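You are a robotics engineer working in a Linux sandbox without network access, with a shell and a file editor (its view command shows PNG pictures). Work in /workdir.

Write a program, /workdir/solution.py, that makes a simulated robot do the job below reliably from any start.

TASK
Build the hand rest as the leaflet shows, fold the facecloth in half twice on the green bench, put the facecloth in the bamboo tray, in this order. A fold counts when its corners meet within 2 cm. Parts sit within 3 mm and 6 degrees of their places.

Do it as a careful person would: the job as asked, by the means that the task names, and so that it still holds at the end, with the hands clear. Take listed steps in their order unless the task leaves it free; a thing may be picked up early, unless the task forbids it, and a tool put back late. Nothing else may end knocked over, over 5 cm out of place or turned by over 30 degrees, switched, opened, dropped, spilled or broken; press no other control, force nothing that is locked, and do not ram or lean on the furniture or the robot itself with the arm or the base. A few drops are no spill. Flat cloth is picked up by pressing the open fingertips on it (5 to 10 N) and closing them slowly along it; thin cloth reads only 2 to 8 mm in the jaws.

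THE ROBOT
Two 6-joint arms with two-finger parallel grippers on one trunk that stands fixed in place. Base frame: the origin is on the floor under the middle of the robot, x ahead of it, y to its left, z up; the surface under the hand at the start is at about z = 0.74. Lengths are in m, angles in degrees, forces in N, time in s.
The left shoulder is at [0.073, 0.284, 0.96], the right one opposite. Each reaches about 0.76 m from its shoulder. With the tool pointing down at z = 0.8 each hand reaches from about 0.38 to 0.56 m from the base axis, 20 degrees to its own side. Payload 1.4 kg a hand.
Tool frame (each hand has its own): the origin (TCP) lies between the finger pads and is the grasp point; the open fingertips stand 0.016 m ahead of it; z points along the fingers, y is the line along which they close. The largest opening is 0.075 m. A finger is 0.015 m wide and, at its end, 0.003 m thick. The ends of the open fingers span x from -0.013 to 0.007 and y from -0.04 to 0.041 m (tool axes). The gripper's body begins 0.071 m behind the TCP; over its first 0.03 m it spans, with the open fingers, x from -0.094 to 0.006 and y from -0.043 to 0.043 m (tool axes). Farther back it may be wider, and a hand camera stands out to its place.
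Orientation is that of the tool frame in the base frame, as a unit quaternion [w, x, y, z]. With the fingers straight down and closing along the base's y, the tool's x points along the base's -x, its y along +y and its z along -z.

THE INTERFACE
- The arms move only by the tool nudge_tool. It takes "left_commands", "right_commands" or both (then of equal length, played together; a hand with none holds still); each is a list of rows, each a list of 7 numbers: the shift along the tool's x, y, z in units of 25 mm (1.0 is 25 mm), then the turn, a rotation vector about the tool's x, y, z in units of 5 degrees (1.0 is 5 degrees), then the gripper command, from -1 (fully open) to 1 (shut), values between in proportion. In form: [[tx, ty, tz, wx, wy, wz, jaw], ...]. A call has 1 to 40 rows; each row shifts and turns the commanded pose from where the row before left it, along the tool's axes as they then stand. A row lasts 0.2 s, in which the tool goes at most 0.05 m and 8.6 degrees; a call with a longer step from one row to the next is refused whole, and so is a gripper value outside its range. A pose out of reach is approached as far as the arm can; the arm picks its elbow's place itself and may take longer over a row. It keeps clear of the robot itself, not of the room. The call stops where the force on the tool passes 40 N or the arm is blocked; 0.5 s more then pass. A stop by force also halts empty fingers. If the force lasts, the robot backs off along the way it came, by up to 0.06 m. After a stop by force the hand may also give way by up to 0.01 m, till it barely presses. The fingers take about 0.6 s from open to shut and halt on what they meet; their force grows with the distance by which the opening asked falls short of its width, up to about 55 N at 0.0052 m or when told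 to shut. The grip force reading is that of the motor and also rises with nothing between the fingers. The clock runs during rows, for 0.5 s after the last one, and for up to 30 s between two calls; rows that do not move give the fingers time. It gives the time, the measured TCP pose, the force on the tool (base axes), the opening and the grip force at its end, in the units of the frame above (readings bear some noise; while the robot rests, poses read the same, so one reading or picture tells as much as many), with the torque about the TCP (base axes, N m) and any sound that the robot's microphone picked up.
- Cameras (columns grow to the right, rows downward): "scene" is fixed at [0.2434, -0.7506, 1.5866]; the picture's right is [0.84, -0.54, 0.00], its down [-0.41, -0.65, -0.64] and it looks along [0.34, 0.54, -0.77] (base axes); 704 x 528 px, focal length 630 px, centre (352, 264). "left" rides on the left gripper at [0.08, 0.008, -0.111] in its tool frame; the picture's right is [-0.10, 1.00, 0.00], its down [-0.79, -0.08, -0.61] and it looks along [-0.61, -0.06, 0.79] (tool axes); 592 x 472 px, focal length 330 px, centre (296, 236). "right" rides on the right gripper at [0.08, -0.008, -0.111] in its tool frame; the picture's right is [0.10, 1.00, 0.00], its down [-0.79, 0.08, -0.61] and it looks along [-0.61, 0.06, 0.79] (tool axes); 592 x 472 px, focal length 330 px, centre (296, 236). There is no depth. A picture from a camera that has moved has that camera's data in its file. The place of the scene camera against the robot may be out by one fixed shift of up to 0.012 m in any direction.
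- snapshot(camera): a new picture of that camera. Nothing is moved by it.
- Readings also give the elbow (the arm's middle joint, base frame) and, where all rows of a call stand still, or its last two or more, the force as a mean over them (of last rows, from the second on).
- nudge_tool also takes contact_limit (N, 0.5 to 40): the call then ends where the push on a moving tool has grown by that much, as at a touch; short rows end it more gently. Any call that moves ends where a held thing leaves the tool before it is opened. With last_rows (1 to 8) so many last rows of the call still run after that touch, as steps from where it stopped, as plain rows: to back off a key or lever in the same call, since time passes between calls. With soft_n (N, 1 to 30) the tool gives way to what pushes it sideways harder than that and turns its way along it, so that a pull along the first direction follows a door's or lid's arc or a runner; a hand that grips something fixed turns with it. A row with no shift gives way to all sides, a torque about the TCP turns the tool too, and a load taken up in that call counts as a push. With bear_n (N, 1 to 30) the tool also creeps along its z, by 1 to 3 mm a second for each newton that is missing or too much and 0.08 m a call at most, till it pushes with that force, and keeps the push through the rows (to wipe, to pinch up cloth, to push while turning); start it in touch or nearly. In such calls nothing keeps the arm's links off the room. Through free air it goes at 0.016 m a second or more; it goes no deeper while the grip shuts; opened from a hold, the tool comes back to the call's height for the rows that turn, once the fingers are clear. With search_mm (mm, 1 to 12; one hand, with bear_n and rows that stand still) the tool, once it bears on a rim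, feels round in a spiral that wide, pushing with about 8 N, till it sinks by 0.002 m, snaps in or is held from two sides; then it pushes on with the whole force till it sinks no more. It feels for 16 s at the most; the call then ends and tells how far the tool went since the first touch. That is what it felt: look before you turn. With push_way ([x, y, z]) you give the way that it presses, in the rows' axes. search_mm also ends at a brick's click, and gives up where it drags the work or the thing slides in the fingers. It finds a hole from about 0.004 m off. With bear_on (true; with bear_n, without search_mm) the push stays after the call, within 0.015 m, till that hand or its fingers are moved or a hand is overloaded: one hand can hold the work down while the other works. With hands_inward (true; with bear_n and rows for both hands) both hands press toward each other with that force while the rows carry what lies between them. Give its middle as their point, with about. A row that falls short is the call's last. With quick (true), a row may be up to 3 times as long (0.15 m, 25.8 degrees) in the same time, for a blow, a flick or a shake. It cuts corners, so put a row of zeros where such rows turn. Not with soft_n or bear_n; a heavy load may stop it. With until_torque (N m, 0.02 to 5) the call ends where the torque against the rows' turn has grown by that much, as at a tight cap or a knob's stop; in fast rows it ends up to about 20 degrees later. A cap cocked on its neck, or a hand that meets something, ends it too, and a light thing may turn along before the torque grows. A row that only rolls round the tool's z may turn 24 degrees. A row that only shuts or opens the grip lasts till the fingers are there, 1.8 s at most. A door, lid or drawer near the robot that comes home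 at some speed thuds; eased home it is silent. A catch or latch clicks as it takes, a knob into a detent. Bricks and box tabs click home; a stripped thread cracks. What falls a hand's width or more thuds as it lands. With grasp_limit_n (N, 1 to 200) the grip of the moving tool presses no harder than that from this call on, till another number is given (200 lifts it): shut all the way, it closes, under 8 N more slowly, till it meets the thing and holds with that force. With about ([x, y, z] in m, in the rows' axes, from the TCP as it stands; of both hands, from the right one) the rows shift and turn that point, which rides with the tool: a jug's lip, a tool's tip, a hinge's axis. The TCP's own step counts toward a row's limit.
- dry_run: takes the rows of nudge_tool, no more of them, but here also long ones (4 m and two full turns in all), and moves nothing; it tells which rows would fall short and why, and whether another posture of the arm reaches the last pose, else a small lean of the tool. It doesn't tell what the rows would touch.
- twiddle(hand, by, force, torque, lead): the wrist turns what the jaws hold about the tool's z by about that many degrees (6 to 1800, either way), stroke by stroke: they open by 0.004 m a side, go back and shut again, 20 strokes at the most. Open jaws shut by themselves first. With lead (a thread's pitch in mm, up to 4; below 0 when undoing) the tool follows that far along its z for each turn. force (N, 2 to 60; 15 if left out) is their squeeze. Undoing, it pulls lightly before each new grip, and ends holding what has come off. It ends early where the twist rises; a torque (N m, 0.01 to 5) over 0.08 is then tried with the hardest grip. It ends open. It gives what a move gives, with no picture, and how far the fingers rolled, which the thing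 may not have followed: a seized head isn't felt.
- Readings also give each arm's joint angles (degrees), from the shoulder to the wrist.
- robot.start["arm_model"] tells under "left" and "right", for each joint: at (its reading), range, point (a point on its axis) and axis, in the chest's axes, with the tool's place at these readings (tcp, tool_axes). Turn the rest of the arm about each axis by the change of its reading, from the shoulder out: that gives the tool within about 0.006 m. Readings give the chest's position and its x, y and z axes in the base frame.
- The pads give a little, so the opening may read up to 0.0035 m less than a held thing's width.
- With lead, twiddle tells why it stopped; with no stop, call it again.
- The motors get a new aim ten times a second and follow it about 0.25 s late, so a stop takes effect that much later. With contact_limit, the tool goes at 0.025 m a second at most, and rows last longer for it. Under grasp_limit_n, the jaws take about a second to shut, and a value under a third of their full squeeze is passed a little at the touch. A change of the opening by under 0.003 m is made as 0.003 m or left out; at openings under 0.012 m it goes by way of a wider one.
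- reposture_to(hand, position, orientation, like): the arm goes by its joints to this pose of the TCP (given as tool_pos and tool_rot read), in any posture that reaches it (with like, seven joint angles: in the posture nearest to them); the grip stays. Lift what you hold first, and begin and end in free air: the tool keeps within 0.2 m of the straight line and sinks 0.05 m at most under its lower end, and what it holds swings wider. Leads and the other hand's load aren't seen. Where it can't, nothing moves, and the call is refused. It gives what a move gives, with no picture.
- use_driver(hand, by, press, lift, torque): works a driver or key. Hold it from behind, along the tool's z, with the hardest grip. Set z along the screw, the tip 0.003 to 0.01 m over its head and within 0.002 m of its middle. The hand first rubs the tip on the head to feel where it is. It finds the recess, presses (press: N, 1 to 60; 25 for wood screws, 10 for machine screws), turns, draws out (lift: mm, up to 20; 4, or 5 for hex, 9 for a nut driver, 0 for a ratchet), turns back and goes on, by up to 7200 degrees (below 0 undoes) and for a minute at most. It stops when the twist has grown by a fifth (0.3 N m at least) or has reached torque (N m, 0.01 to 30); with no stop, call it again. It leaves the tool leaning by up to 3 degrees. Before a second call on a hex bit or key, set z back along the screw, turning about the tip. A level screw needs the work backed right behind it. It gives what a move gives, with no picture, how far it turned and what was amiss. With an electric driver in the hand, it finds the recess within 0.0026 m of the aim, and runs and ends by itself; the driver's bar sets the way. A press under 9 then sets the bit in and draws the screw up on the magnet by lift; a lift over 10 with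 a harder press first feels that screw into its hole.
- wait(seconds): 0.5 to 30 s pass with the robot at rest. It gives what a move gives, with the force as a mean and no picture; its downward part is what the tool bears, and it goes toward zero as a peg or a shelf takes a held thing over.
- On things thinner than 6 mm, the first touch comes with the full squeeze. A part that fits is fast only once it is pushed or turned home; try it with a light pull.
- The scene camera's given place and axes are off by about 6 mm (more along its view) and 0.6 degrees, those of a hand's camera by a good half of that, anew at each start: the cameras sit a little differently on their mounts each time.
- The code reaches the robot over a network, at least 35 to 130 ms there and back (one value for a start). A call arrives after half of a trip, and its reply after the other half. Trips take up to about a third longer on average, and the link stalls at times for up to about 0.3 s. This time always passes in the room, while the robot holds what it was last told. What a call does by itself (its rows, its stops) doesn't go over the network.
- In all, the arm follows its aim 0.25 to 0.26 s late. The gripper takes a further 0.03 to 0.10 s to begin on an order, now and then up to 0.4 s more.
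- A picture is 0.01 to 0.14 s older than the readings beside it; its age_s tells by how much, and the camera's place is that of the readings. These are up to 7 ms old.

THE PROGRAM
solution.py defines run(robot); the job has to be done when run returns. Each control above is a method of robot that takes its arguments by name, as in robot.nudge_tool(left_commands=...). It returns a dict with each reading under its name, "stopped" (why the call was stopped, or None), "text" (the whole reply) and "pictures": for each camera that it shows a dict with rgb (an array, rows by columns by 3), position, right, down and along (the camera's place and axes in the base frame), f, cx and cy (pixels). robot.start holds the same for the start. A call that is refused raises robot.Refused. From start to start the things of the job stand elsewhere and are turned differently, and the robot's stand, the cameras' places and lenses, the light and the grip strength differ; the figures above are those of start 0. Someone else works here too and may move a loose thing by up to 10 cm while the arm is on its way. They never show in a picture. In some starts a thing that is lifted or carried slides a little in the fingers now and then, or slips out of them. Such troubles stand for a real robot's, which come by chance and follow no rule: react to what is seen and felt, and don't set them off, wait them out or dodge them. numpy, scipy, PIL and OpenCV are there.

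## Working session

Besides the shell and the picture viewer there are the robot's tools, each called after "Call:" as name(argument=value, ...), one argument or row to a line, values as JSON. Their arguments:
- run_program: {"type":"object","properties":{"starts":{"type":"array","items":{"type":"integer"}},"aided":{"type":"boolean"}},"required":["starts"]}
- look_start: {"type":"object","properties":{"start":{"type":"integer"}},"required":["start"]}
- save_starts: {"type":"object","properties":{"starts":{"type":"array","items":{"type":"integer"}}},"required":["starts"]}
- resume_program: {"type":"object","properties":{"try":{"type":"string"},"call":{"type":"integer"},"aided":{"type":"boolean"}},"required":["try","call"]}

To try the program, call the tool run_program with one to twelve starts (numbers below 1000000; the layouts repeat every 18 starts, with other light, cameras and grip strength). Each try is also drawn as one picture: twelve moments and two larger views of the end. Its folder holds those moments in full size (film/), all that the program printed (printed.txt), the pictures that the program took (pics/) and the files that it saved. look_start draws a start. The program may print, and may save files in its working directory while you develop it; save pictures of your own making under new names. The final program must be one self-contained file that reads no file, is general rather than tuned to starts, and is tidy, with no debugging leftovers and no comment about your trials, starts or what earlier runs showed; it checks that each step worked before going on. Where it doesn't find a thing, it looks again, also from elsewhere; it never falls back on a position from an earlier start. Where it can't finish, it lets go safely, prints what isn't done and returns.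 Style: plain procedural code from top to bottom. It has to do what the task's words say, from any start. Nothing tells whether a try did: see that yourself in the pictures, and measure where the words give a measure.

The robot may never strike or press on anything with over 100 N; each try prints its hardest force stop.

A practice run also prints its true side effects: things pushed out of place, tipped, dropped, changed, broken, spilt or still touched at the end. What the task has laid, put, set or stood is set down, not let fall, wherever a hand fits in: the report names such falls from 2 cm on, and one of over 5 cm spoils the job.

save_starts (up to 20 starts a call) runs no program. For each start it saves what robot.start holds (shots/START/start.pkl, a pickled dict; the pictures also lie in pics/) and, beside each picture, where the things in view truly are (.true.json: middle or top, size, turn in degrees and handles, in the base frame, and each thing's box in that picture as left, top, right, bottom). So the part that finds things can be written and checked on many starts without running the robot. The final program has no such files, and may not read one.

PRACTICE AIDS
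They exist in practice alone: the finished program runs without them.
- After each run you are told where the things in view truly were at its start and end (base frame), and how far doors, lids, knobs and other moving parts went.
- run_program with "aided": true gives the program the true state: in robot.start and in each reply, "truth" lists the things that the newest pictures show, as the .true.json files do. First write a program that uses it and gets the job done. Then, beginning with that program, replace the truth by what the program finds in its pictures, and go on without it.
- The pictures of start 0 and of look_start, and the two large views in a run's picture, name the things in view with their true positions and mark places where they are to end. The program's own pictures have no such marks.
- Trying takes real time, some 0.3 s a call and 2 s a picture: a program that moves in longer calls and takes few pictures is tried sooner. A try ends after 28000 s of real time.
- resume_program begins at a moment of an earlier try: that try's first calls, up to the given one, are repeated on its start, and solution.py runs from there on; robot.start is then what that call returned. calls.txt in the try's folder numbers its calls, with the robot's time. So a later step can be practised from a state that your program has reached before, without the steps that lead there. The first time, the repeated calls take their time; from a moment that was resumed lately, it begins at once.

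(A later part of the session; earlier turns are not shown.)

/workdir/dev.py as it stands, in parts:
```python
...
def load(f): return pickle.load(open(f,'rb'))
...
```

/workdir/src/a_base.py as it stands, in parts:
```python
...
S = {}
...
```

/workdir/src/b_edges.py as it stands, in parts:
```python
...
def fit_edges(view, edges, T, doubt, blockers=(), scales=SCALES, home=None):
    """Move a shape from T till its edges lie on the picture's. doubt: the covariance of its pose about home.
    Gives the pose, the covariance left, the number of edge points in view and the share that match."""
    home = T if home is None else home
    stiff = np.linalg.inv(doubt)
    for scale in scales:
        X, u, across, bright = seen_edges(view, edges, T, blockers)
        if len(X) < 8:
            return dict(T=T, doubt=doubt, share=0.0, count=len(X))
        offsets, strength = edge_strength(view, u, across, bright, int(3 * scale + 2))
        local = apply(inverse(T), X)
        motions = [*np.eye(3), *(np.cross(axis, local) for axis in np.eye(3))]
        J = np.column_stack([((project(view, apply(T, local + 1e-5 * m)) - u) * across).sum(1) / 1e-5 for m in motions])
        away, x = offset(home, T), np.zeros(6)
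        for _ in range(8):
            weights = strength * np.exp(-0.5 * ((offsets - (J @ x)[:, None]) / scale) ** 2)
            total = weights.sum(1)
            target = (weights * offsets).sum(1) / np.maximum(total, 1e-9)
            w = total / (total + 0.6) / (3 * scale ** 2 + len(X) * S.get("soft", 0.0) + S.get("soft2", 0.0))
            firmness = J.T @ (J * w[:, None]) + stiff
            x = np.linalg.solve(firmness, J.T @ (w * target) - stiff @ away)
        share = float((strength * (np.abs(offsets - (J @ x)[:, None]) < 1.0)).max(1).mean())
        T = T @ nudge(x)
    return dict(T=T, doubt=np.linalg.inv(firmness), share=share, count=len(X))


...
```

```bash
cd /workdir && cat src/g_build.py src/z_dev.py dev.py build.sh exp/e6.py
```

```text
# ---------------------------------------------------------------- the hand rest

GRIP_HEIGHT = dict(leg=0.010, bridge=0.0025, cushion=0.0045)
BRIDGE = 2


def locate_tray(hand, guesses, load=None):
    """Look where the tray is thought to be, and round about, till all of it is seen; calibrate the hand on it."""
    spots = list(guesses) + [np.array([x, y * np.sign(S["arm"][hand]["base"][1]), BENCH_Z])
                             for x, y in ((0.42, 0.3), (0.42, 0.05), (0.35, 0.5), (0.55, 0.2))]
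    for _ in range(8):
        if not spots:
            break
        travel(hand, vantage(hand, spots.pop(0), 0.40), load, MAX_OPENING if load is None else None)
        view = look(hand)
        fit = search_tray(view)
        log('locate', hand, fit['share'], fit['count'], fit['T'][:3, 3])  #dev
        if fit["share"] > 0.78 and fit["count"] > (250 if S["built"] else 330):
            moved = offset(tray(), fit["T"])
            if not S["bamboo"] or hand in S["bamboo"] or np.linalg.norm(moved[:2]) > 0.06 or abs(moved[5]) > 0.2:
                loosen(TRAY, np.eye(3), 0.0)
                S["x"][TRAY] = [*fit["T"][:2, 3], np.radians(heading_of(fit["T"][:3, 0]))]
            if see_tray(view, part_boxes(), fit["T"])["good"]:
                if hand not in S["bamboo"]:
                    note_bamboo(view)
                if hand in S["bamboo"]:
                    return view
        if fit["share"] > 0.7 and len(guesses) < 4:
            guesses = [*guesses, fit["T"][:3, 3]]
            spots.insert(0, fit["T"][:3, 3] + 0.03 * way(120 * len(guesses)))
    raise Unfinished("the tray was not found")


def find_tray(start):
    """First finding of the tray, beginning with what the pictures at the start suggest."""
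    views = [hand_view(hand, start["pictures"][hand]) for hand in HANDS] + [view_of(start["pictures"]["scene"])]
    fit = max((search_tray(view) for view in views), key=lambda fit: fit["merit"] + fit["count"] / 3000)
    hand = min(HANDS, key=lambda h: np.linalg.norm(fit["T"][:3, 3] - S["arm"][h]["base"]))
    park(other(hand))
    return locate_tray(hand, [fit["T"][:3, 3]])


def tray_view(hand, more=()):
    """A picture from where the hand is, set right by the tray; None if the tray is not where it was."""
    view = look(hand)
    fit = see_tray(view, part_boxes() + list(more))
    log('  tray', round(fit['share'], 2), fit['count'])  #dev
    return view if fit["good"] or fit["count"] < 60 else None


def overview(hand, swing=0.0, aside=(0, 0, 0), distance=0.36, more=()):
    if hand in S["bamboo"]:
        travel(hand, vantage(hand, tray()[:3, 3] + aside, distance, swing), width=MAX_OPENING)
        view = tray_view(hand, more)
        if view:
            return view
    return locate_tray(hand, [tray()[:3, 3]])


def note_parts(view):
    """Bring the list of loose parts up to date with a picture."""
    built = [(tray() @ part["T"], SIZE[part["kind"]]) for part in S["built"].values()]
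    for kind in SIZE:
        found = [dict(kind=kind, T=inverse(tray()) @ T) for T in find_parts(view, kind, built)]
        missed = [part for part in S["loose"] if part["kind"] == kind and
                  all(np.linalg.norm(part["T"][:3, 3] - new["T"][:3, 3]) > 0.035 for new in found)]
        left = sum(seat[0] == kind for index, seat in enumerate(SEATS) if index not in S["built"])
        S["loose"] = [part for part in S["loose"] if part["kind"] != kind] + (found + missed)[:left]
    log('  loose', [(p['kind'][0], mm(p['T'][:3, 3]).tolist(), round(float(p['T'][2, 2]), 1)) for p in S['loose']])  #dev


def loose_parts(hand, kind):
    """The known loose parts of this kind; while parts are missing, look for them from several sides."""
    looks = [(30, (0, 0, 0)), (-30, (0, 0, 0)), (35, 0.13 * way(-90)), (-35, 0.13 * way(90)), (0, 0.14 * way(180)), (0, 0.12 * way(0))]
    for count, (swing, aside) in enumerate(looks + [(None, None)]):
        parts = [part for part in S["loose"] if part["kind"] == kind]
        if parts and (count >= 2 or len(S["loose"]) + len(S["built"]) == len(SEATS)):
            return parts
        if swing is None:
            raise Unfinished("no loose %s was found" % kind)
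        note_parts(overview(hand, swing, aside))


def seat_pose(index):
    """Where a part is to sit; a cushion's place goes by the bridge as it was last seen."""
    kind, middle, _ = SEATS[index]
    if kind == "cushion" and BRIDGE in S["built"]:
        return tray() @ S["built"][BRIDGE]["T"] @ frame(np.eye(3), np.subtract(middle, SEATS[BRIDGE][1]))
    return tray() @ frame(np.eye(3), middle)


def likes(kind, T):
    """The poses that look the same as T and leave the part's y axis level."""
    if kind != "leg":
        return [T @ frame(turn(UP, yaw), 0) for yaw in (0, 180)]
    axis = T[:3, 2] * np.sign(T[2, 2] or 1)
    if axis[2] > 0.9:
        return [frame(np.column_stack([np.cross(y, axis), y, axis]), T[:3, 3])
                for y in (unit(np.cross(axis, way(yaw))) for yaw in range(0, 360, 15))]
    return [frame(np.column_stack([np.cross(y, z), y, z]), T[:3, 3])
            for z in (axis, -axis) for y in (unit(np.cross(UP, axis)), unit(np.cross(axis, UP)))]


def grip_on(kind, pitch):
    """The tool's pose in the frame of a part that it holds."""
    T = down_pose([0, 0, GRIP_HEIGHT[kind] + 0.012 * (abs(pitch) > 45)], 0, pitch)
    return shifted(T, 0.002 * T[:3, 0] - (0.008 - 0.002 * (kind == "leg")) * T[:3, 2])


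def jaws_for(kind):
    return min(SIZE[kind][1] + 0.022, MAX_OPENING)


def awkwardness(hand, T, width, boxes):
    """Cost of working at a pose: little reach or room left, a leaning tool, little of the tray in view."""
    lean = np.degrees(np.arccos(np.clip(-T[2, 2], -1, 1)))
    if lean > 66:
        return 1e4
    reach = min(slack(hand, T), slack(hand, shifted(T, 0.05 * UP)) + 2)
    if reach < -10:
        return 1e3 - reach
    room = clearance(apply(T, gripper_points(width)), boxes)
    c = apply(inverse(T @ S["mount"][hand]) @ tray(), TRAY_EDGES["p"][::6])
    u, v = (c[:, :2] / np.maximum(c[:, 2:], 0.01)).T
    seen = ((np.abs(u) < 0.88) & (v > -0.7) & (v < 0.4 * np.abs(u) - 0.1)).mean()
    return 15 * max(0, 9 - reach) + 3e4 * max(0, 0.002 - room) + lean / 2 + 0.05 * abs(joints(hand, T)[0][5]) + 40 * max(0, 0.4 - seen)


def plan_grip(hand, part, index):
    """The grip that best suits both taking the part and seating it: cost, the tool in the part's frame, the part."""
    kind, boxes, plans = part["kind"], obstacles(part), []
    T = tray() @ part["T"]
    for pitch in range(-25, 36, 5) if abs(T[2, 2]) > 0.9 else [-65, -60, -55, -50, 50, 55, 60, 65]:
        grip = grip_on(kind, pitch)
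        put = min(awkwardness(hand, G @ grip, SIZE[kind][1] + 0.012, boxes) for G in likes(kind, seat_pose(index)))
        plans += [(put + awkwardness(hand, P @ grip, jaws_for(kind), boxes), inverse(T) @ P @ grip, part) for P in likes(kind, T)]
    return min(plans, key=lambda plan: plan[0])


def follow_part(hand, part):
    """Look at a loose part from near by; False if it is no longer there."""
    view = tray_view(hand)
    if not view:
        return False
    doubt = spread(0.003, 0.003, 0.002, 2, 2, 3) if part.get("perched") else spread(0.004, 0.004, 0.0005, 0.3, 0.3, 3)
    fit = fit_part(view, part["kind"], tray() @ part["T"], doubt, part_boxes(part))
    log('  part', round(fit['share'], 2), fit['count'], round(fit['colour'], 2), mm(offset(tray() @ part['T'], fit['T'])), off_truth(part['kind'], fit['T']))  #dev
    if fit["good"]:
        part["T"] = inverse(tray()) @ fit["T"]
    return fit["good"]


def forget(part):
    S["loose"] = [known for known in S["loose"] if known is not part]


def holding(hand, kind):
    return SIZE[kind][1] - 0.009 < opening(hand) < SIZE[kind][1] + 0.004


def take_part(hand, part, grip):
    """Pick a part up; gives its pose in the tool's frame, or None if it was gone or is not held."""
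    kind = part["kind"]
    goal = lambda height=0.0: shifted(tray() @ part["T"] @ grip, height * UP)
    travel(hand, goal(0.05), width=jaws_for(kind))
    there = follow_part(hand, part)
    if there:
        correct(hand, goal(0.03))
        there = not correct(hand, goal())["stopped"]
        settle(hand, goal(), 0.002)
        there = there and follow_part(hand, part)
    forget(part)
    if there:
        settle(hand, goal(), 0.003)
        held = inverse(here(hand)) @ tray() @ part["T"]
        squared = Rotation.from_rotvec(np.cross(held[:3, :3] @ grip[:3, 1], [0, 1, 0])).as_matrix()
        set_jaws(hand, 0.0, 4)
        show('closed', hand)  #dev
        if holding(hand, kind):
            return frame(squared @ held[:3, :3], held[:3, 3] * [1, 0, 1])
        set_jaws(hand, jaws_for(kind), 3)
    go(hand, shifted(here(hand), 0.06 * UP), speed=0.1)
    return None


def in_hand(view, kind, held):
    """How the part lies in the fingers, and whether it has slid from where it was held."""
    tool, R = view["tool"], view["tool"][:3, :3]
    T = tool @ held
    near = fit_edges(view, edges_of(kind), T, in_axes(held[:3, :3], spread(0.001, 0.0003, 0.001, 0.3, 0.7, 0.3)), scales=(2.5, 1.5, 1.0))
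    far = best_fit(view, edges_of(kind), T, in_axes(held[:3, :3], spread(0.007, 0.0003, 0.007, 0.3, 8, 0.3)), (), 8, 0.95, (-0.5, 0.5, -1, 1))
    worth = [fit["share"] + colour_match(view, kind, fit["T"], []) for fit in (near, far)]
    slid = near["share"] < 0.8 and far["share"] > 0.6 and worth[1] > worth[0] + 0.12
    log('  hand', [(round(f['share'], 2), f['count'], round(w, 2), mm(np.kron(np.eye(2), held[:3, :3]) @ offset(T, f['T']))[[0, 2, 4]].tolist()) for f, w in zip((near, far), worth)], 'SLID' * int(slid), off_truth(kind, (far if slid else near)['T']))  #dev
    return inverse(tool) @ (far if slid else near)["T"], slid


def see_bridge(view, blockers):
    """Bring the seated bridge's pose up to date, for it has some play on its legs."""
    bridge, seat = S["built"][BRIDGE], seat_pose(BRIDGE)
    fit = best_fit(view, edges_of("bridge"), tray() @ bridge["T"], spread(0.001, 0.001, 0.0005, 0.2, 0.2, 0.4), blockers + part_boxes(bridge))
    log('  bridge', round(fit['share'], 2), fit['count'], mm(offset(seat, fit['T'])), off_truth('bridge', fit['T']))  #dev
    if fit["share"] > 0.6 and fit["count"] > 30 and np.linalg.norm(offset(seat, fit["T"])[:3]) < 0.005:
        bridge["T"] = inverse(tray()) @ fit["T"]


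def seat_part(hand, index, held):
    """Carry the part to its place and sink it in."""
    kind, _, depth = SEATS[index]
    if held[2, 2] > 0:
        held = held @ frame(turn([1, 0, 0], 180), 0)
    spin = inverse(seat_pose(index)) @ min(likes(kind, seat_pose(index)), key=lambda G: awkwardness(
        hand, G @ inverse(held), SIZE[kind][1] + 0.012, obstacles()))
    taken = held
    goal = lambda gap: shifted(seat_pose(index) @ spin @ inverse(held), (depth + gap) * UP)
    travel(hand, goal(0.016), apply(held, SURFACE[kind][::3]), speed=0.13)
    for attempt in range(4):
        for gap in (0.011, 0.007, 0.004):
            if not holding(hand, kind):
                return
            view = tray_view(hand, [(here(hand) @ held, SIZE[kind])])
            if not view:
                view = locate_tray(hand, [tray()[:3, 3]], apply(held, SURFACE[kind][::3]))
                travel(hand, goal(0.016), apply(held, SURFACE[kind][::3]), speed=0.13)
                continue
            held, slid = in_hand(view, kind, taken)
            taken = held if slid else taken
            if kind == "cushion":
                see_bridge(view, [(view["tool"] @ held, SIZE[kind])])
            correct(hand, goal(gap))
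        for _ in range(4):
            if np.linalg.norm((here(hand) @ held)[:2, 3] - seat_pose(index)[:2, 3]) > 0.0007:
                correct(hand, goal(0.003))
        log('  over', mm(offset(seat_pose(index) @ spin, here(hand) @ held)))  #dev
        if attempt % 2 == 0:
            move(hand, shifted(S["aim"][hand], -(depth + 0.022) * UP), speed=0.03)
        else:
            play({hand: [S["aim"][hand]] * 5}, bear_n=12, search_mm=4, push_way=list(map(float, -pose(hand)[2, :3])))
        high = (here(hand) @ held)[2, 3] - seat_pose(index)[2, 3]
        show('pressed', hand); log('  high', round(high * 1000, 1), mm(offset(seat_pose(index) @ spin, here(hand) @ held)))  #dev
        ease_off(hand)
        show('eased', hand)  #dev
        if high < max(0.25 * depth, 0.002) or attempt == 3:
            return
        rise(hand, depth + 0.012 - high)


def misfit(view, index):
    """By how much the part's outline lies off its place in the picture (None if little of it is seen), and its pose."""
    kind, seat = SEATS[index][0], seat_pose(index)
    others = [(shifted(B, -0.0015 * UP), size) for B, size in part_boxes() if np.linalg.norm(B[:3, 3] - seat[:3, 3]) > 0.01]
    others += [(tray() @ frame(np.eye(3), TRAY_BOXES[0][0]), TRAY_BOXES[0][1])]
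    fit = fit_part(view, kind, seat, spread(0.003, 0.003, 0.003, 2.5, 2.5, 2), others)
    X, u, across, _ = seen_edges(view, edges_of(kind), fit["T"], others)
    if len(X) < 30:
        return None, fit["T"]
    shift = ((u - project(view, apply(seat @ inverse(fit["T"]), X))) * across).sum(1)
    off = np.percentile(np.abs(shift) * np.linalg.norm(X - view["T"][:3, 3], axis=1) / view["f"], 90)
    log('  sits', index, round(fit['share'], 2), fit['count'], round(fit['colour'], 2), mm(offset(seat, fit['T'])), 'off', round(off * 1000, 1), in_tray(kind))  #dev
    return off if fit["share"] > 0.6 and (fit["colour"] > 0.2 or fit["share"] > 0.8) else np.inf, fit["T"]


def inspect(hand, indices):
    """Look at these parts from the side of the rest; one that two pictures show out of place counts as loose again."""
    seat = seat_pose(BRIDGE)
    swing = wrap(heading_of(seat[:3, 1]) - heading_of(seat[:3, 3] - S["arm"][hand]["base"]), 180)
    swing = float(np.clip(swing, -45, 45))
    doubted = {index: [] for index in indices}
    for turned in (swing, 0.4 * swing - 25 * np.sign(swing or 1), 0.7 * swing):
        view = overview(hand, turned, 0.8 * (seat[:3, 3] - tray()[:3, 3]), 0.28)
        if max(S["built"]) > BRIDGE:
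            see_bridge(view, [])
        for index in list(doubted):
            off, T = misfit(view, index)
            if off is not None:
                doubted[index].append((off, T))
                if off < 0.0022:
                    del doubted[index]
        if all(len(sightings) >= 2 for sightings in doubted.values()):
            break
    for index, sightings in doubted.items():
        if sightings:
            off, T = min(sightings, key=lambda sighting: sighting[0])
            part = S["built"].pop(index)
            if np.isfinite(off):
                S["loose"].append(dict(part, T=inverse(tray()) @ T, perched=True))
    return view


def build_hand_rest(hand):
    for _ in range(14):
        missing = [index for index in range(len(SEATS)) if index not in S["built"]]
        if not missing:
            return
        index, kind = missing[0], SEATS[missing[0]][0]
        parts = loose_parts(hand, kind)
        parts = [part for part in parts if part.get("perched")] or parts
        cost, grip, part = min((plan_grip(hand, part, index) for part in parts), key=lambda plan: plan[0])
        log('=====', index, kind, hand, round(cost), mm(part['T'][:3, 3]), 'lean', np.degrees(np.arccos(min(1, -grip[2, 2]))).round())  #dev
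        held = take_part(hand, part, grip)
        if held is not None:
            seat_part(hand, index, held)
            S["built"][index] = dict(kind=kind, T=inverse(tray()) @ seat_pose(index))
            set_jaws(hand, SIZE[kind][1] + 0.014, 3)
            rise(hand, 0.05)
            loosen(TRAY, np.diag([0.001, 0.001, 0.007]) ** 2)
            inspect(hand, [k for k in S["built"] if SEATS[k][0] == kind])
        if index not in S["built"] and not any(part.get("perched") for part in S["loose"]):
            note_parts(overview(hand))
    raise Unfinished("the hand rest is not complete")


# ---------------------------------------------------------------- dev only
import pickle, time, os
np.set_printoptions(precision=4, suppress=True, linewidth=200)
NAME = {'leg': 'brass leg', 'bridge': 'walnut bridge', 'cushion': 'wrist cushion'}

def truth(name, key='centre'):
    return [t for t in S.get('truth') or [] if t['name'] == NAME.get(name, name) and key in t]

def tframe(t): return frame(turn(UP, t['yaw']), t['centre'])

def log(*a):
    with open('log.txt', 'a') as f: print(f"[{S['now']['t']:6.1f}]", *a, file=f)

def slim(r): return {k: v for k, v in r.items() if k not in ('pictures', 'truth', 'arm_model')}

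class Spy:
    def __init__(self, robot):
        self.r = robot; self.Refused = robot.Refused; self.start = robot.start; self.n = 0
        if 'arm_model' not in self.start:
            self.start = dict(self.start, arm_model=pickle.load(open('/workdir/shots/0/start.pkl', 'rb'))['arm_model'])
    def snapshot(self, camera):
        r = self.r.snapshot(camera=camera); self.n += 1
        if 'truth' in r: S['truth'] = r['truth']
        import inspect as _inspect
        tag = S.pop('tag', None) or [f.function for f in _inspect.stack(0)[1:] if f.function not in ('look', 'snap', '<listcomp>', '<dictcomp>')][0]
        keep = {k: S[k] for k in S if k not in ('robot', 'now', 'truth', 'arm', 'views')}
        p = dict(r['pictures'][camera]); p['rgb'] = np.asarray(p['rgb'], np.uint8)
        pickle.dump(dict(pic=p, cam=camera, tag=tag, truth=r.get('truth'), now=slim(S['now']), S=keep), open(f'snap_{self.n:03d}_{camera}_{tag}.pkl', 'wb'))
        return r
    def __getattr__(self, name):
        def call(**kw):
            r = getattr(self.r, name)(**kw)
            with open('calls.pkl', 'ab') as f: pickle.dump(dict(name=name, kw=kw, reply=slim(r), aim=dict(S['aim'])), f)
            return r
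        return call

def snap(cam, tag=''):
    S['tag'] = tag
    return S['robot'].snapshot(camera=cam)['pictures'][cam]

def dev_begin(robot):
    spy = Spy(robot); begin(spy); S['truth'] = robot.start.get('truth')

def show(tag, hand):
    r = S['now']
    D = inverse(S['aim'][hand]) @ pose(hand)
    log(f"{tag:10s} {hand[0]} p={here(hand)[:3,3] if 'x' in S else pose(hand)[:3,3]} err={((pose(hand)[:3,3]-S['aim'][hand][:3,3])*1000).round(1)} rot={np.degrees(rotvec(D[:3,:3])).round(1)} F={r[hand+'_contact_force']} open={r[hand+'_opening']} ff={r[hand+'_finger_force']} stop={r['stopped']}")

def mm(x): return (np.array(x) * [1000, 1000, 1000, 57.3, 57.3, 57.3][:len(x)]).round(1)

def in_tray(kind):
    t = truth('bamboo tray')
    if not t: return []
    T = tframe(t[0])
    return [(mm(apply(inverse(T), p['centre'])).tolist(), round(wrap(p['yaw'] - t[0]['yaw'], 180)), p.get('tilt')) for p in truth(kind)]

def off_truth(kind, T):
    t = truth('bamboo tray')
    if not t or not truth(kind): return ''
    mine = apply(inverse(tray()), T[:3, 3])
    return 'err ' + str(mm(min((mine - apply(inverse(tframe(t[0])), p['centre']) for p in truth(kind)), key=np.linalg.norm)))

def cloth():
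    t = truth('facecloth')
    return t[0] if t else None

def cshow(tag, cam='scene'):
    snap(cam, tag); c = cloth()
    if c:
        C = np.array(c['own_corners'])
        log(tag, {k: v for k, v in c.items() if k not in ('name', 'box', 'corners')}, 'sides', np.linalg.norm(C - np.roll(C, -1, 0), axis=1).round(3))
    return c
import glob, pickle, json, sys, os
src=''.join(open(f).read() for f in sorted(glob.glob('/workdir/src/[a-y]_*.py')))
exec(compile(src,'lib','exec'))
np.set_printoptions(precision=4, suppress=True, linewidth=200)
def load(f): return pickle.load(open(f,'rb'))
def start(s): return load(f'/workdir/shots/{s}/start.pkl')
class _R: pass
_r=_R(); _r.start=start(0); begin(_r); start_filter(_r.start)
def sheet(ims, path, cols=3, scale=1.0, labels=None):
    h=max(i.shape[0] for i in ims); w=max(i.shape[1] for i in ims)
    rows=(len(ims)+cols-1)//cols
    M=np.zeros((rows*h,cols*w,3),np.uint8)
    for k,i in enumerate(ims):
        if i.ndim==2: i=np.dstack([i]*3)
        M[(k//cols)*h:(k//cols)*h+i.shape[0],(k%cols)*w:(k%cols)*w+i.shape[1]]=i
        if labels: cv2.putText(M,str(labels[k]),((k%cols)*w+4,(k//cols)*h+int(14/scale)),cv2.FONT_HERSHEY_SIMPLEX,0.45/scale,(255,255,0),max(1,int(1/scale)))
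    if scale!=1: M=cv2.resize(M,None,fx=scale,fy=scale,interpolation=cv2.INTER_AREA if scale<1 else cv2.INTER_CUBIC)
    cv2.imwrite(path,M[...,::-1])
def tframe(t): return frame(turn(UP,t['yaw']), t['centre'])
def things(r,name): return [t for t in r['truth'] if t['name']==name and 'centre' in t]
def rview(r):
    S['now']=r['now']
    return view_of(r['pic']) if r['cam']=='scene' else hand_view(r['cam'],r['pic'])
def restart(s):
    st=start(s) if isinstance(s,int) else s
    _r.start=st; begin(_r); start_filter(st)
def draw(v, items, k=2, rows=None, mask=False):
    im=cv2.resize(v['rgb'],None,fx=k,fy=k,interpolation=cv2.INTER_CUBIC)
    if mask:
        cs,_=cv2.findContours(cv2.resize(v['free'],None,fx=k,fy=k,interpolation=cv2.INTER_NEAREST),cv2.RETR_LIST,cv2.CHAIN_APPROX_NONE); cv2.drawContours(im,cs,-1,(255,0,255),1)
    for it in items:
        X,u,a,b=seen_edges(v,it[0],it[1],it[2] if len(it)>2 else [])
        for q in u: cv2.circle(im,tuple(np.round(((q+0.5)*k-0.5)*16).astype(int)),int(16*max(1,k/2)),it[3] if len(it)>3 else (0,60,255),-1,cv2.LINE_AA,4)
    return im[:int(rows*k)] if rows else im
NAME={'brass leg':'leg','walnut bridge':'bridge','wrist cushion':'cushion'}
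def calls(d):
    out=[]
    with open(d+'/calls.pkl','rb') as f:
        try:
            while True: out.append(pickle.load(f))
        except EOFError: return out
def recall(f):
    """restore the program's state at a snapshot and give the view"""
    r=load(f); S.update(r['S']); S['truth']=r['truth']
    if isinstance(S.get('built'),list): S['built']=dict(enumerate(S['built']))
    return r,rview(r)
def log(*a): pass
def mm(x): return (np.array(x)*[1000,1000,1000,57.3,57.3,57.3][:len(x)]).round(1)
def in_tray(k): return []
def off_truth(*a): return ''
def show(*a): pass
S.update(loose=[],built={},bamboo={})
#!/bin/bash
# usage: build.sh exp/file.py  -> solution.py = library + dev helpers + experiment
cd /workdir
cat src/[a-y]_*.py src/z_dev.py "$1" > solution.py && python3 -c "import ast;ast.parse(open('solution.py').read())"

def run(robot):
    dev_begin(robot); start_filter(S['robot'].start)
    S.update(loose=[], built={}, bamboo={})
    view = find_tray(S['robot'].start); note_parts(view); hand = view['hand']
    log([in_tray(k) for k in SIZE])
    build_hand_rest(hand)
    print([in_tray(k) for k in SIZE], S['now']['t'])
```

```bash
cd /workdir && for s in 19 22; do echo "#### $s"; cut -c1-210 runs/009_start$s/log.txt | grep -v "tray 0\.[89]\|closed\|eased\|loose" | head -70; tail -3 runs/009_start$s/printed.txt | cut -c1-200; done
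```

```text
#### 19
[  13.1] locate right 0.926304817199707 353 [ 0.411  -0.1815  0.7508]
[  13.1] [[([-49.8, -115.8, 31.0], 0, 0), ([40.1, -116.1, 31.0], 0, 0)], [([-0.2, 24.7, 5.0], 1, 0)], [([-57.4, -51.9, 8.0], -2, 0), ([57.2, -51.9, 8.0], 2, 0)]]
[  13.1] ===== 0 leg right 9 [ -49.4 -115.5   30.8] lean 0.0
[  20.4]   part 0.96 103 1.0 [-0.5 -0.3  0.1 -0.  -0.2 -0. ] err [-0.2  0.3 -0.1]
[  24.9]   part 0.96 104 0.99 [ 0.1  0.6  0.  -0.  -0.  -0.1] err [ 0.2  0.8 -0.1]
[  30.6]   hand [(0.97, 46, 1.95, [0.2, -0.2, 0.3]), (0.96, 46, 1.94, [0.1, -0.1, 0.7])]  err [ 1.2 -1.4  0.6]
[  31.9]   hand [(0.92, 46, 1.92, [0.2, -0.2, 0.3]), (0.94, 46, 1.94, [-0.4, 0.6, 1.1])]  err [ 0.9 -0.7  0.4]
[  33.3]   hand [(0.94, 46, 1.94, [0.1, -0.1, 0.2]), (0.94, 46, 1.94, [-1.8, 2.5, 2.2])]  err [ 0.7 -1.  -0.2]
[  37.1]   over [ 0.2  0.6 17.6 -0.   0.  -0.1]
[  39.4] pressed    r p=[ 0.3254 -0.1037  0.7952] err=[-1.3 -1.1 17.2] rot=[-0.2  0.5 -0.2] F=[1.3, -1.1, 10.9] open=0.0229 ff=56.6 stop=None
[  39.4]   high -1.3 [-0.8 -0.6 -1.3 -0.4  0.6  0.1]
[  47.6]   sits 0 0.91 74 0.87 [ 0.  -0.6  0.5  0.2 -0.7 -0.1] off 0.5 [([-71.0, 110.8, 31.0], -76, 0), ([40.1, -116.1, 31.0], 0, 0)]
[  47.6] ===== 1 leg right 14 [  40.8 -115.5   30.7] lean 0.0
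[  50.3]   part 0.96 103 1.0 [-1.2 -0.6  0.   0.   0.1  0. ] err [-0.5  0.5 -0.3]
[  53.4]   part 0.96 103 1.0 [-0.2  0.6 -0.  -0.1  0.   0.2] err [-0.5  1.1 -0.4]
[  58.4]   hand [(0.92, 51, 1.91, [1.7, 1.9, -0.3]), (0.96, 51, 1.95, [0.7, 3.6, 0.3])]  err [-0.1 -2.4  2.9]
[  59.7]   hand [(0.94, 51, 1.91, [1.7, 1.9, -0.3]), (0.95, 52, 1.92, [0.5, 3.8, 0.5])]  err [-0.4 -2.3  2.1]
[  61.1]   hand [(0.9, 51, 1.88, [1.7, 1.9, -0.3]), (0.94, 53, 1.92, [0.4, 4.0, 0.6])]  err [-0.4 -2.6  2.6]
[  64.8]   over [-0.5 -0.2 16.1 -0.2  0.2  0.1]
[  67.2] pressed    r p=[ 0.4675 -0.0595  0.8017] err=[ 0.3 -0.9 18.2] rot=[0.1 0.8 0.2] F=[1.0, 1.6, 10.2] open=0.0226 ff=55.3 stop=None
[  67.2]   high 1.0 [-0.1 -0.1  1.  -0.5 -0.3  0.1]
[  73.5]   sits 0 0.88 74 0.85 [-0.3 -0.2  0.2  0.4  0.3 -0. ] off 0.5 [([-71.0, 110.8, 31.0], -76, 0), ([69.6, 111.5, 31.0], 22, 0)]
[  73.5]   sits 1 0.95 72 1.0 [ 0.5 -0.2 -0.8  0.2 -0.5 -0. ] off 0.6 [([-71.0, 110.8, 31.0], -76, 0), ([69.6, 111.5, 31.0], 22, 0)]
[  73.5] ===== 2 bridge right 21 [ 0.2 25.   5.7] lean 0.0
[  76.6]   part 0.83 273 0.99 [-0.4 -0.   0.  -0.  -0.1 -0.2] err [-0.1  0.3  0.7]
[  82.2]   part 0.87 246 0.95 [ 0.3  0.2 -0.8 -0.1 -0.3  0.2] err [ 0.2  0.5 -0.1]
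[  86.5]   hand [(0.9, 196, 1.88, [-0.3, -0.6, -0.3]), (0.89, 196, 1.86, [-0.2, -0.8, -0.5])]  err [-0.4  0.1  0.3]
[  88.0]   hand [(0.87, 197, 1.85, [-0.2, -0.7, -0.2]), (0.89, 196, 1.86, [0.0, -1.0, -0.4])]  err [-0.  -0.4  0.1]
[  89.5]   hand [(0.87, 197, 1.84, [-0.2, -0.7, -0.2]), (0.88, 196, 1.85, [-0.0, -1.0, -0.5])]  err [-0.1  0.9  0.1]
[  93.3]   over [ 0.   0.7 12.5  0.3  0.1 -0.1]
[  95.5] pressed    r p=[ 0.3997 -0.0816  0.825 ] err=[ 1.2  3.2 16.4] rot=[-0.3 -0.4 -0.3] F=[-0.9, -0.1, 8.3] open=0.05 ff=57.0 stop=None
[  95.5]   high 0.2 [ 1.   0.9  0.2  0.2 -0.   0. ]
[ 103.5]   sits 2 0.93 293 1.0 [-0.7 -0.4  0.6  0.9 -0.   0.2] off 1.0 [([-1.0, 111.8, 65.0], 0, 0)]
[ 103.5] ===== 3 cushion right 9 [-55.8 -52.2   7.2] lean 0.0
[ 106.6]   part 0.96 101 1.0 [-0.3  0.4 -0.1 -0.1  0.1  0.2] err [ 1.3  0.1 -0.9]
[ 109.7]   part 0.87 100 0.92 [ 0.1 -0.   0.  -0.1  0.2 -0.1] err [ 1.4  0.  -0.9]
[ 114.6]   hand [(0.5, 61, 1.17, [0.5, -0.3, -0.1]), (0.85, 60, 1.52, [-2.2, 4.9, -11.5])] SLID err [ 3.2 -0.  -8.1]
[ 114.6]   bridge 0.91 119 [-0.5 -0.1  0.  -0.  -0.1  0.1] err [ 0.5 -1.4  0. ]
[ 116.2]   hand [(0.87, 60, 1.6, [-0.0, 0.1, -0.2]), (0.89, 60, 1.62, [0.1, 0.7, -2.7])]  err [ 1.6 -0.7 -6.9]
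[ 116.2]   bridge 0.96 76 [-0.3 -0.4  0.  -0.  -0.1  0. ] err [ 0.7 -1.7  0. ]
[ 117.7]   hand [(0.9, 60, 1.61, [0.0, 0.2, -0.2]), (0.9, 60, 1.61, [0.0, 0.8, -2.5])]  err [ 1.6 -0.6 -7. ]
[ 117.7]   bridge 0.94 72 [-0.4 -0.4  0.  -0.  -0.1  0.1] err [ 0.6 -1.7  0. ]
[ 122.6]   over [-0.4 -0.   8.3  0.   0.1  0.2]
[ 124.5] pressed    r p=[ 0.3525 -0.1027  0.8475] err=[ 0.3 -0.6 14.8] rot=[-0.1 -0.8 -0.2] F=[-1.2, -0.4, 8.4] open=0.0329 ff=56.6 stop=None
[ 124.5]   high -1.5 [ 0.8  0.1 -1.5  0.2 -0.5  0.1]
[ 132.5]   bridge 0.93 180 [-0.7 -0.1  0.1 -0.  -0.1  0.1] err [ 0.3 -1.4  0.1]
[ 132.5]   sits 3 0.87 85 0.81 [-2.3 -0.4  1.4 -0.1  1.8  0.1] off 3.1 [([-53.9, 110.7, 84.0], 0, 4), ([57.2, -51.9, 8.0], 2, 0)]
[ 135.5]   bridge 0.84 224 [-0.6  0.4  0.2  0.1 -0.2 -0.4] err [ 0.4 -0.8  0.2]
[ 135.5]   sits 3 0.96 51 0.88 [-1.8 -0.9 -0.9  0.2  1.2 -0.1] off 2.3 [([-53.9, 110.7, 84.0], 0, 4), ([57.2, -51.9, 8.0], 2, 0)]
[ 135.5] ===== 3 cushion right 10 [-53.1 110.4  80.1] lean 0.0
[ 137.2]   part 0.94 85 0.94 [-1.1 -0.2  2.4  0.2  1.4  0.6] err [-0.3 -0.5 -1.5]
[ 141.4]   part 0.95 98 0.86 [ 1.1 -0.6  0.9  0.6  3.5  0.1] err [ 0.9 -1.1 -0.6]
[ 146.2]   hand [(0.66, 61, 1.45, [-1.2, 1.5, 0.2]), (0.85, 62, 1.56, [-0.3, 6.8, -12.9])]  err [ 3.7 -0.9 -3.3]
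[ 146.2]   bridge 0.91 128 [-0.6 -0.  -0.1  0.  -0.2  0.1] err [ 0.7 -0.4 -0.1]
[ 147.7]   hand [(0.62, 61, 1.32, [-1.0, 1.0, 0.4]), (0.77, 63, 1.48, [-2.7, 5.0, -2.6])] SLID err [ 5.3 -0.9 -6.1]
[ 147.7]   bridge 0.9 120 [-0.6 -0.3 -0.3  0.  -0.2  0.1] err [ 0.8 -0.7 -0.3]
[ 149.2]   hand [(0.71, 63, 1.55, [0.2, -0.5, 0.3]), (0.83, 62, 1.67, [0.6, -1.6, 1.8])] SLID err [ 4.1 -1.2 -4.5]
[ 149.2]   bridge 0.91 119 [-0.3 -0.8 -0.4  0.  -0.2 -0. ] err [ 1.1 -1.2 -0.4]
[ 150.6]   over [-0.4 -0.2 10.2 -0.1  0.5  0.1]
[ 152.6] pressed    r p=[ 0.3473 -0.1043  0.8464] err=[ 1.3  2.3 15.6] rot=[ 0.  -0.   0.3] F=[1.9, 1.3, 10.5] open=0.0329 ff=53.8 stop=None
[ 152.6]   high -0.8 [-1.5  0.7 -0.8  0.1  0.2  0.3]
[ 159.6]   bridge 0.88 180 [ 0.6 -0.3 -0.3  0.  -0.2  0. ] err [-0.2 -0.9 -0.3]
[ 159.6]   sits 3 0.84 88 0.85 [-9.8 -0.7  1.9  0.4  2.3  0.3] off 12.5 [([-60.6, 110.0, 84.0], 0, 5), ([57.2, -51.9, 8.0], 2, 0)]
[ 162.6]   bridge 0.84 235 [ 0.4 -0.2 -0.1  0.1 -0.3 -0. ] err [-0.5 -0.7 -0.1]
[ 162.6]   sits 3 0.86 51 0.96 [-3.8  2.6  0.1  0.4  1.   0.5] off 5.4 [([-60.6, 110.0, 84.0], 0, 5), ([57.2, -51.9, 8.0], 2, 0)]
[ 162.6] ===== 3 cushion right 10 [-54.2 113.   80.8] lean 0.0
[ 164.4]   part 0.95 83 0.99 [-4.2 -3.4  0.6 -2.4  3.  -0.6] err [ 2.2 -0.5 -2.6]
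[ 168.6]   part 0.94 98 0.91 [-0.9 -0.4  2.3  1.7  2.7  0.2] err [ 1.4 -0.8 -0.2]
[ 175.0]   hand [(0.69, 63, 1.48, [1.3, 0.8, 0.1]), (0.76, 64, 1.48, [7.7, -1.9, -6.7])]  err [ 1.3  0.3 -1.7]
[ 175.0]   bridge 0.91 115 [ 0.6 -0.1 -0.3  0.  -0.3  0.1] err [-0.3 -0.7 -0.3]
  File "solution.py", line 1212, in build_hand_rest
    raise Unfinished("the hand rest is not complete")
<run_path>.Unfinished: the hand rest is not complete
#### 22
[  12.4] locate right 0.919563353061676 350 [ 0.3614 -0.2343  0.7567]
[  12.4] [[([-49.5, -115.8, 31.0], 0, 0), ([40.1, -116.8, 31.0], 0, 0)], [([0.1, 25.2, 5.0], 1, 0)], [([-56.8, -52.5, 8.0], -2, 0), ([57.0, -52.3, 8.0], 2, 0)]]
[  12.4] ===== 0 leg right 9 [ -49.2 -115.5   31. ] lean 0.0
[  19.8]   part 0.96 103 0.99 [-0.7 -0.1  0.  -0.1 -0.1  0.3] err [-0.4  0.4  0. ]
[  22.9]   part 0.96 105 0.99 [-0.   0.5  0.  -0.1 -0.  -0.2] err [-0.4  0.8  0.1]
[  28.0]   hand [(0.95, 47, 1.95, [-0.4, -0.6, 0.2]), (0.95, 47, 1.93, [0.2, -1.5, -0.1])]  err [ 0.4 -1.5  0.1]
[  29.5]   hand [(0.95, 47, 1.94, [-0.3, -0.7, 0.2]), (0.95, 47, 1.95, [0.3, -1.6, -0.2])]  err [-0.  -0.8  0. ]
[  30.8]   hand [(0.94, 47, 1.94, [-0.4, -0.6, 0.2]), (0.94, 47, 1.94, [-0.7, -0.2, 0.7])]  err [-0.2 -1.3 -0. ]
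[  32.2]   over [ 0.   0.6 20.4 -0.1 -0.1 -0.2]
[  34.6] pressed    r p=[ 0.261  -0.122   0.7967] err=[ 0.3  0.7 17.3] rot=[ 0.1 -0.1  0.1] F=[-3.0, 0.1, 15.6] open=0.023 ff=49.6 stop=None
[  34.6]   high -0.7 [-0.2 -0.5 -0.7 -0.3 -0.4 -0. ]
[  41.4]   sits 0 0.97 74 1.0 [ 0.6 -0.1 -0.1  0.5 -0.9 -0. ] off 0.9 [([-69.8, 112.3, 31.0], 44, 0), ([40.2, -115.8, 31.0], 0, 0)]
[  41.4] ===== 1 leg right 12 [  40.4 -115.3   30.9] lean 0.0
[  44.0]   part 0.92 103 1.0 [-0.4 -0.3 -0.2 -0.   0.2 -0.2] err [-0.2  0.2 -0.3]
[  47.1]   part 0.87 105 1.0 [ 0.   0.5 -0.1 -0.1  0.2 -0.1] err [-0.1  0.6 -0.4]
[  57.0]   sits 0 0.94 74 1.0 [ 0.3 -0.3 -0.1  0.5 -0.9 -0. ] off 0.6 [([-69.8, 112.3, 31.0], 44, 0), ([48.3, -98.6, 31.0], -2, 0)]
[  57.0]   sits 1 0.46 64 0.11 [-2.2 -4.3 -2.1  1.9  0.9  0. ] off 5.1 [([-69.8, 112.3, 31.0], 44, 0), ([48.3, -98.6, 31.0], -2, 0)]
[  60.0]   sits 1 0.45 73 0.13 [-0.6  0.9  0.2 -3.6 -1.5 -0. ] off 3.0 [([-69.8, 112.3, 31.0], 44, 0), ([48.3, -98.6, 31.0], -2, 0)]
[  61.9] ===== 1 leg right 12 [ 49.2 -98.7  30.7] lean 0.0
[  68.2]   part 0.91 103 1.0 [-0.6 -0.  -0.  -0.   0.1  0.3] err [ 0.2 -0.  -0.4]
[  75.0]   part 0.9 104 1.0 [-0.2  0.4 -0.  -0.1  0.2  0. ] err [ 0.1  0.4 -0.4]
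[  80.8]   hand [(0.97, 45, 1.97, [0.1, 0.1, 0.1]), (0.96, 45, 1.95, [-1.0, 1.6, 1.3])]  err [-0.4 -1.4 -0.4]
[  82.0]   hand [(0.96, 45, 1.96, [0.2, 0.0, 0.2]), (0.96, 46, 1.96, [-1.1, 1.7, 1.5])]  err [-1.  -1.3 -0. ]
[  83.5]   hand [(0.97, 45, 1.95, [0.1, 0.1, 0.2]), (0.97, 46, 1.96, [-1.6, 2.5, 2.0])]  err [-1.  -1.4  1.6]
[  89.4]   over [ 1.4 -1.2 16.9 -0.3 -0.1 -0. ]
[  91.8] pressed    r p=[ 0.3962 -0.0996  0.7965] err=[-2.  -0.2 15.7] rot=[-0.1  0.4  0. ] F=[1.0, 0.8, 7.4] open=0.023 ff=50.5 stop=None
[  91.8]   high -0.5 [ 1.1 -0.1 -0.5  0.2  0.1 -0. ]
[  98.2]   sits 0 0.92 73 1.0 [ 0.3 -0.3 -0.2  0.7 -0.5 -0. ] off 0.6 [([-69.8, 112.3, 31.0], 44, 0), ([71.2, 112.2, 31.0], -76, 0)]
[  98.2]   sits 1 0.86 66 1.0 [ 0.9 -0.1 -1.   0.5 -0.5 -0.1] off 0.9 [([-69.8, 112.3, 31.0], 44, 0), ([71.2, 112.2, 31.0], -76, 0)]
[  98.2] ===== 2 bridge right 23 [-0.3 23.9  6.8] lean 0.0
[ 101.8]   part 0.79 267 0.99 [-0.1  1.1 -0.4 -0.  -0.1 -1.4] err [-0.6 -1.2  1.3]
[ 105.1]   part 0.81 258 0.94 [-1.1 -0.4  0.6  0.  -0.1  0.5] err [-1.7 -1.6  1.9]
[ 109.3]   hand [(0.82, 214, 1.79, [-0.6, 1.0, -0.6]), (0.83, 216, 1.81, [-0.9, 1.4, -0.8])]  err [-1.6 -1.1  1. ]
[ 110.8]   hand [(0.84, 215, 1.82, [-0.6, 1.0, -0.6]), (0.85, 222, 1.83, [-0.9, 1.5, -0.3])]  err [-1.1 -2.8  1.2]
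[ 112.3]   hand [(0.83, 214, 1.81, [-0.6, 1.0, -0.6]), (0.84, 216, 1.82, [-0.9, 1.3, -0.7])]  err [-0.7 -1.9  1.4]
[ 118.5]   over [-0.2  0.4 12.4  0.1 -0.   0.1]
[ 120.7] pressed    r p=[ 0.3281 -0.1056  0.8269] err=[ 0.9  0.4 13.7] rot=[-0.1 -0.4  0. ] F=[-0.3, 0.1, 10.3] open=0.0497 ff=50.6 stop=None
[ 120.7]   high 0.7 [ 0.9  0.5  0.7  0.1 -0.4  0.1]
[ 128.0]   sits 2 0.9 309 1.0 [ 0.7 -0.7  0.4  0.5  0.8  0.5] off 0.8 [([0.6, 111.8, 65.0], 0, 0)]
[ 128.0] ===== 3 cushion right 9 [-56.2 -52.1   7.4] lean 0.0
[ 131.8]   part 0.94 98 1.0 [-0.1  0.4 -0.1  0.   0.1 -0. ] err [ 0.4 -0.3 -0.7]
[ 134.8]   part 0.84 98 0.9 [ 0.2  0.  -0.1  0.   0.2 -0. ] err [ 0.6 -0.2 -0.7]
[ 139.8]   hand [(0.53, 62, 1.23, [-0.4, 0.4, 0.2]), (0.88, 63, 1.68, [-4.0, 7.4, -7.2])] SLID err [ 4.8 -2.6 -7.9]
[ 139.8]   bridge 0.89 135 [ 0.4 -0.9  0.4  0.  -0.2 -0. ] err [-0.2 -2.2  0.4]
[ 141.5]   hand [(0.88, 63, 1.61, [0.0, 0.0, -0.1]), (0.93, 53, 1.64, [2.5, -0.6, -4.2])]  err [ 3.5 -1.8 -8.5]
[ 141.5]   bridge 0.94 104 [ 0.5 -0.9  0.3  0.  -0.2 -0.1] err [-0.1 -2.2  0.3]
[ 142.9]   hand [(0.88, 63, 1.6, [-0.0, 0.2, -0.1]), (0.93, 63, 1.64, [2.6, -0.2, -5.8])]  err [ 3.9 -1.7 -8.5]
[ 142.9]   bridge 0.93 81 [ 0.6 -0.5  0.3  0.  -0.2 -0.2] err [-0.  -1.7  0.3]
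[ 147.8]   over [ 0.2 -0.3  7.3  0.1  0.2  0.3]
[ 149.8] pressed    r p=[ 0.2789 -0.1134  0.8469] err=[ 3.7  2.6 10.7] rot=[-0.6 -1.  -0.5] F=[1.0, 0.5, 9.6] open=0.0332 ff=49.5 stop=None
[ 149.8]   high -5.4 [ 3.2  1.8 -5.4  0.4 -0.6  0.3]
[ 158.0]   bridge 0.92 197 [ 0.5 -0.5  0.1  0.  -0.2 -0.1] err [-0.2 -1.7  0.1]
[ 158.0]   sits 3 0.83 93 0.82 [-2.2 -0.9  2.4 -0.2  2.5  0.6] off 3.5 [([-52.8, 111.3, 84.0], 0, 4), ([57.2, -51.3, 8.0], 2, 0)]
[ 161.0]   bridge 0.86 223 [ 0.2 -0.4  0.3  0.  -0.2 -0. ] err [-0.4 -1.7  0.3]
[ 161.0]   sits 3 0.89 87 0.82 [-2.3  0.   0.7 -0.2  1.5  0.3] off 2.4 [([-52.8, 111.3, 84.0], 0, 4), ([57.2, -51.3, 8.0], 2, 0)]
[ 161.0] ===== 3 cushion right 11 [-52.8 110.2  81.8] lean 0.0
[ 162.8]   part 0.97 83 0.94 [ 1.  -0.2  0.2 -2.1  2.9 -0.1] err [ 1.  -1.3 -2. ]
[ 167.0]   part 0.95 98 0.84 [-0.5 -0.4  1.5  1.7  1.8  0. ] err [ 0.6 -1.7 -0.5]
[ 171.8]   hand [(0.6, 62, 1.37, [0.6, 0.2, 0.2]), (0.88, 64, 1.69, [-3.0, 7.8, -8.9])] SLID err [ 4.2 -0.6 -8.6]
[ 171.8]   bridge 0.9 135 [ 0.3 -0.1 -0.1  0.  -0.3 -0.2] err [-0.3 -1.4 -0.1]
[ 173.4]   hand [(0.91, 63, 1.81, [-0.0, -0.0, -0.1]), (0.91, 63, 1.81, [-0.0, 0.2, -1.0])]  err [ 3.3 -1.5 -8.9]
[ 173.4]   bridge 0.94 104 [ 0.3 -0.3 -0.1  0.  -0.3 -0.2] err [-0.3 -1.6 -0.1]
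[ 174.9]   hand [(0.88, 63, 1.6, [-0.0, -0.0, -0.2]), (0.89, 63, 1.59, [-0.0, 0.2, -1.2])]  err [ 3.3 -1.2 -8.5]
[ 174.9]   bridge 0.96 76 [ 0.5 -0.3 -0.2  0.  -0.3 -0.2] err [-0.2 -1.6 -0.2]
[ 178.7]   over [-0.5 -0.2  8.1  0.1  0.   0. ]
[ 180.7] pressed    r p=[ 0.2804 -0.1152  0.8457] err=[ 2.5 -0.1 11.2] rot=[ 0.1 -0.5  0.3] F=[0.2, 0.3, 7.6] open=0.0332 ff=49.2 stop=None
[ 180.7]   high -4.6 [ 1.9  0.6 -4.6  0.3 -0.4 -0.1]
[ 188.9]   bridge 0.9 196 [ 0.5 -0.  -0.4  0.  -0.3 -0. ] err [-0.  -0.3 -0.4]
[ 188.9]   sits 3 0.83 93 0.84 [-3.  -1.1  2.8 -0.   2.5  0.2] off 4.5 [([-53.9, 110.4, 84.0], 0, 4), ([57.0, -52.3, 8.0], 2, 0)]
[ 192.0]   bridge 0.85 223 [ 0.2 -0.1 -0.1  0.  -0.3 -0.1] err [-0.3 -0.4 -0.1]
  File "solution.py", line 1212, in build_hand_rest
    raise Unfinished("the hand rest is not complete")
<run_path>.Unfinished: the hand rest is not complete
```

```bash
cd /workdir && python3 - <<'E'
import re
p='src/b_edges.py'; s=open(p).read()
s=s.replace(' + len(X) * S.get("soft", 0.0) + S.get("soft2", 0.0))',')'); open(p,'w').write(s)
E
grep -n "3 \* scale \*\* 2" src/b_edges.py; cat exp/t9.py; ls runs/009_start19 | head -60; python3 - <<'E'
import pickle,glob
r=pickle.load(open(sorted(glob.glob('/workdir/runs/009_start19/snap_*tray_view*'))[20],'rb'))
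print(r.keys(), r['S'].keys()); print(r['truth'])
E
```

```text
182:            w = total / (total + 0.6) / (3 * scale ** 2)
exec(open('/workdir/dev.py').read())
d='/workdir/runs/'+sys.argv[1]; ims=[]
for n in map(int,sys.argv[3:]):
    f=glob.glob(f'{d}/snap_{n:03d}*')[0]
    r,v=recall(f); kind=sys.argv[2]; name=[k for k in NAME if NAME[k]==kind][0]
    t=things(r,'bamboo tray')[0]
    Ts=lambda: min((tray()@inverse(tframe(t))@tframe(p) for p in things(r,name)),key=lambda T:np.linalg.norm(T[:3,3]-v['tool'][:3,3]))
    T0=v['T'].copy()
    ft=see_tray(v,[(Ts(),SIZE[kind])]+part_boxes())
    T=Ts()
    fit=best_fit(v,edges_of(kind),T,spread(.003,.003,.003,.5,.5,1),lengthwise=(0,.5,-.5),enough=1)
    print(n,'tray',round(ft['share'],2),ft['count'],'cam moved',mm(v['T'][:3,3]-T0[:3,3]),'sd',mm(np.sqrt(np.diag(ft['doubt']))),'| part',round(fit['share'],2),mm(fit['T'][:3,3]-T[:3,3]),'true in tool',mm(apply(inverse(v['tool']),T[:3,3])),'fit in tool',mm(apply(inverse(v['tool']),fit['T'][:3,3])))
    ims.append(draw(v,[(edges_of(kind),T),(TRAY_EDGES,tray(),[(T,SIZE[kind])]+part_boxes(),(255,0,0))],k=2,rows=345))
sheet(ims,'/workdir/pics/a.png',2,0.7)
calls.pkl
calls.txt
film
film.png
log.txt
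pics
printed.txt
snap_001_right_locate_tray.pkl
snap_002_right_tray_view.pkl
snap_003_right_tray_view.pkl
snap_004_right_tray_view.pkl
snap_005_right_tray_view.pkl
snap_006_right_tray_view.pkl
snap_007_right_tray_view.pkl
snap_008_right_tray_view.pkl
snap_009_right_tray_view.pkl
snap_010_right_tray_view.pkl
snap_011_right_tray_view.pkl
snap_012_right_tray_view.pkl
snap_013_right_tray_view.pkl
snap_014_right_tray_view.pkl
snap_015_right_tray_view.pkl
snap_016_right_tray_view.pkl
snap_017_right_tray_view.pkl
snap_018_right_tray_view.pkl
snap_019_right_tray_view.pkl
snap_020_right_tray_view.pkl
snap_021_right_tray_view.pkl
snap_022_right_tray_view.pkl
snap_023_right_tray_view.pkl
snap_024_right_tray_view.pkl
snap_025_right_tray_view.pkl
snap_026_right_tray_view.pkl
snap_027_right_tray_view.pkl
snap_028_right_tray_view.pkl
snap_029_right_tray_view.pkl
snap_030_right_tray_view.pkl
snap_031_right_tray_view.pkl
snap_032_right_tray_view.pkl
snap_033_right_tray_view.pkl
snap_034_right_tray_view.pkl
snap_035_right_tray_view.pkl
snap_036_right_tray_view.pkl
snap_037_right_tray_view.pkl
snap_038_right_tray_view.pkl
snap_039_right_tray_view.pkl
snap_040_right_tray_view.pkl
snap_041_right_tray_view.pkl
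snap_042_right_tray_view.pkl
snap_043_right_tray_view.pkl
snap_044_right_tray_view.pkl
snap_045_right_tray_view.pkl
snap_046_right_tray_view.pkl
snap_047_right_tray_view.pkl
snap_048_right_tray_view.pkl
snap_049_right_tray_view.pkl
snap_050_right_tray_view.pkl
snap_051_right_tray_view.pkl
snap_052_right_tray_view.pkl
snap_053_right_tray_view.pkl
dict_keys(['pic', 'cam', 'tag', 'truth', 'now', 'S']) dict_keys(['aim', 'jaw', 'x', 'P', 'mount', 'looked', 'loose', 'built', 'bamboo'])
[{'name': 'walnut bridge', 'centre': [0.388, -0.078, 0.816], 'size': [0.198, 0.05, 0.019], 'yaw': 21.0, 'tilt': 0, 'foot_top_z': [0.807, 0.826]}, {'name': 'brass leg', 'centre': [0.323, -0.104, 0.782], 'size': [0.024, 0.024, 0.07], 'yaw': 125.0, 'tilt': 0, 'foot_top_z': [0.747, 0.817]}, {'name': 'brass leg', 'centre': [0.454, -0.053, 0.782], 'size': [0.024, 0.024, 0.07], 'yaw': -137.0, 'tilt': 0, 'foot_top_z': [0.747, 0.817]}, {'name': 'wrist cushion', 'centre': [0.344, -0.099, 0.855], 'size': [0.08, 0.038, 0.024], 'yaw': 21.0, 'tilt': 1, 'foot_top_z': [0.842, 0.868]}, {'name': 'wrist cushion', 'centre': [0.501, -0.21, 0.759], 'size': [0.08, 0.038, 0.024], 'yaw': 23.0, 'tilt': 0, 'foot_top_z': [0.747, 0.771]}, {'name': 'facecloth', 'centre': [0.492, 0.267, 0.756], 'corners': [[0.378, 0.243, 0.75], [0.488, 0.187, 0.747], [0.617, 0.186, 0.751], [0.546, 0.401, 0.745]], 'top_z': 0.795, 'own_corners': [[0.464, 0.291, 0.743], [0.378, 0.243, 0.75], [0.595, 0.233, 0.743], [0.546, 0.401, 0.745]], 'lies_open': 0.43}, {'name': 'green bench', 'top': [0.527, 0.047, 0.74], 'size': [0.847, 0.695], 'yaw': -90.0}, {'name': 'bamboo tray', 'top': [0.44, -0.211, 0.747], 'size': [0.216, 0.206], 'yaw': 21.0}, {'name': 'bamboo tray', 'centre': [0.429, -0.182, 0.751], 'size': [0.235, 0.286, 0.022], 'yaw': 21.0, 'tilt':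 0, 'foot_top_z': [0.74, 0.762]}, {'name': 'hand rest leaflet', 'centre': [0.754, -0.126, 0.873], 'size': [0.42, 0.193, 0.265], 'yaw': -86.0, 'tilt': 0, 'foot_top_z': [0.74, 1.005]}]
```

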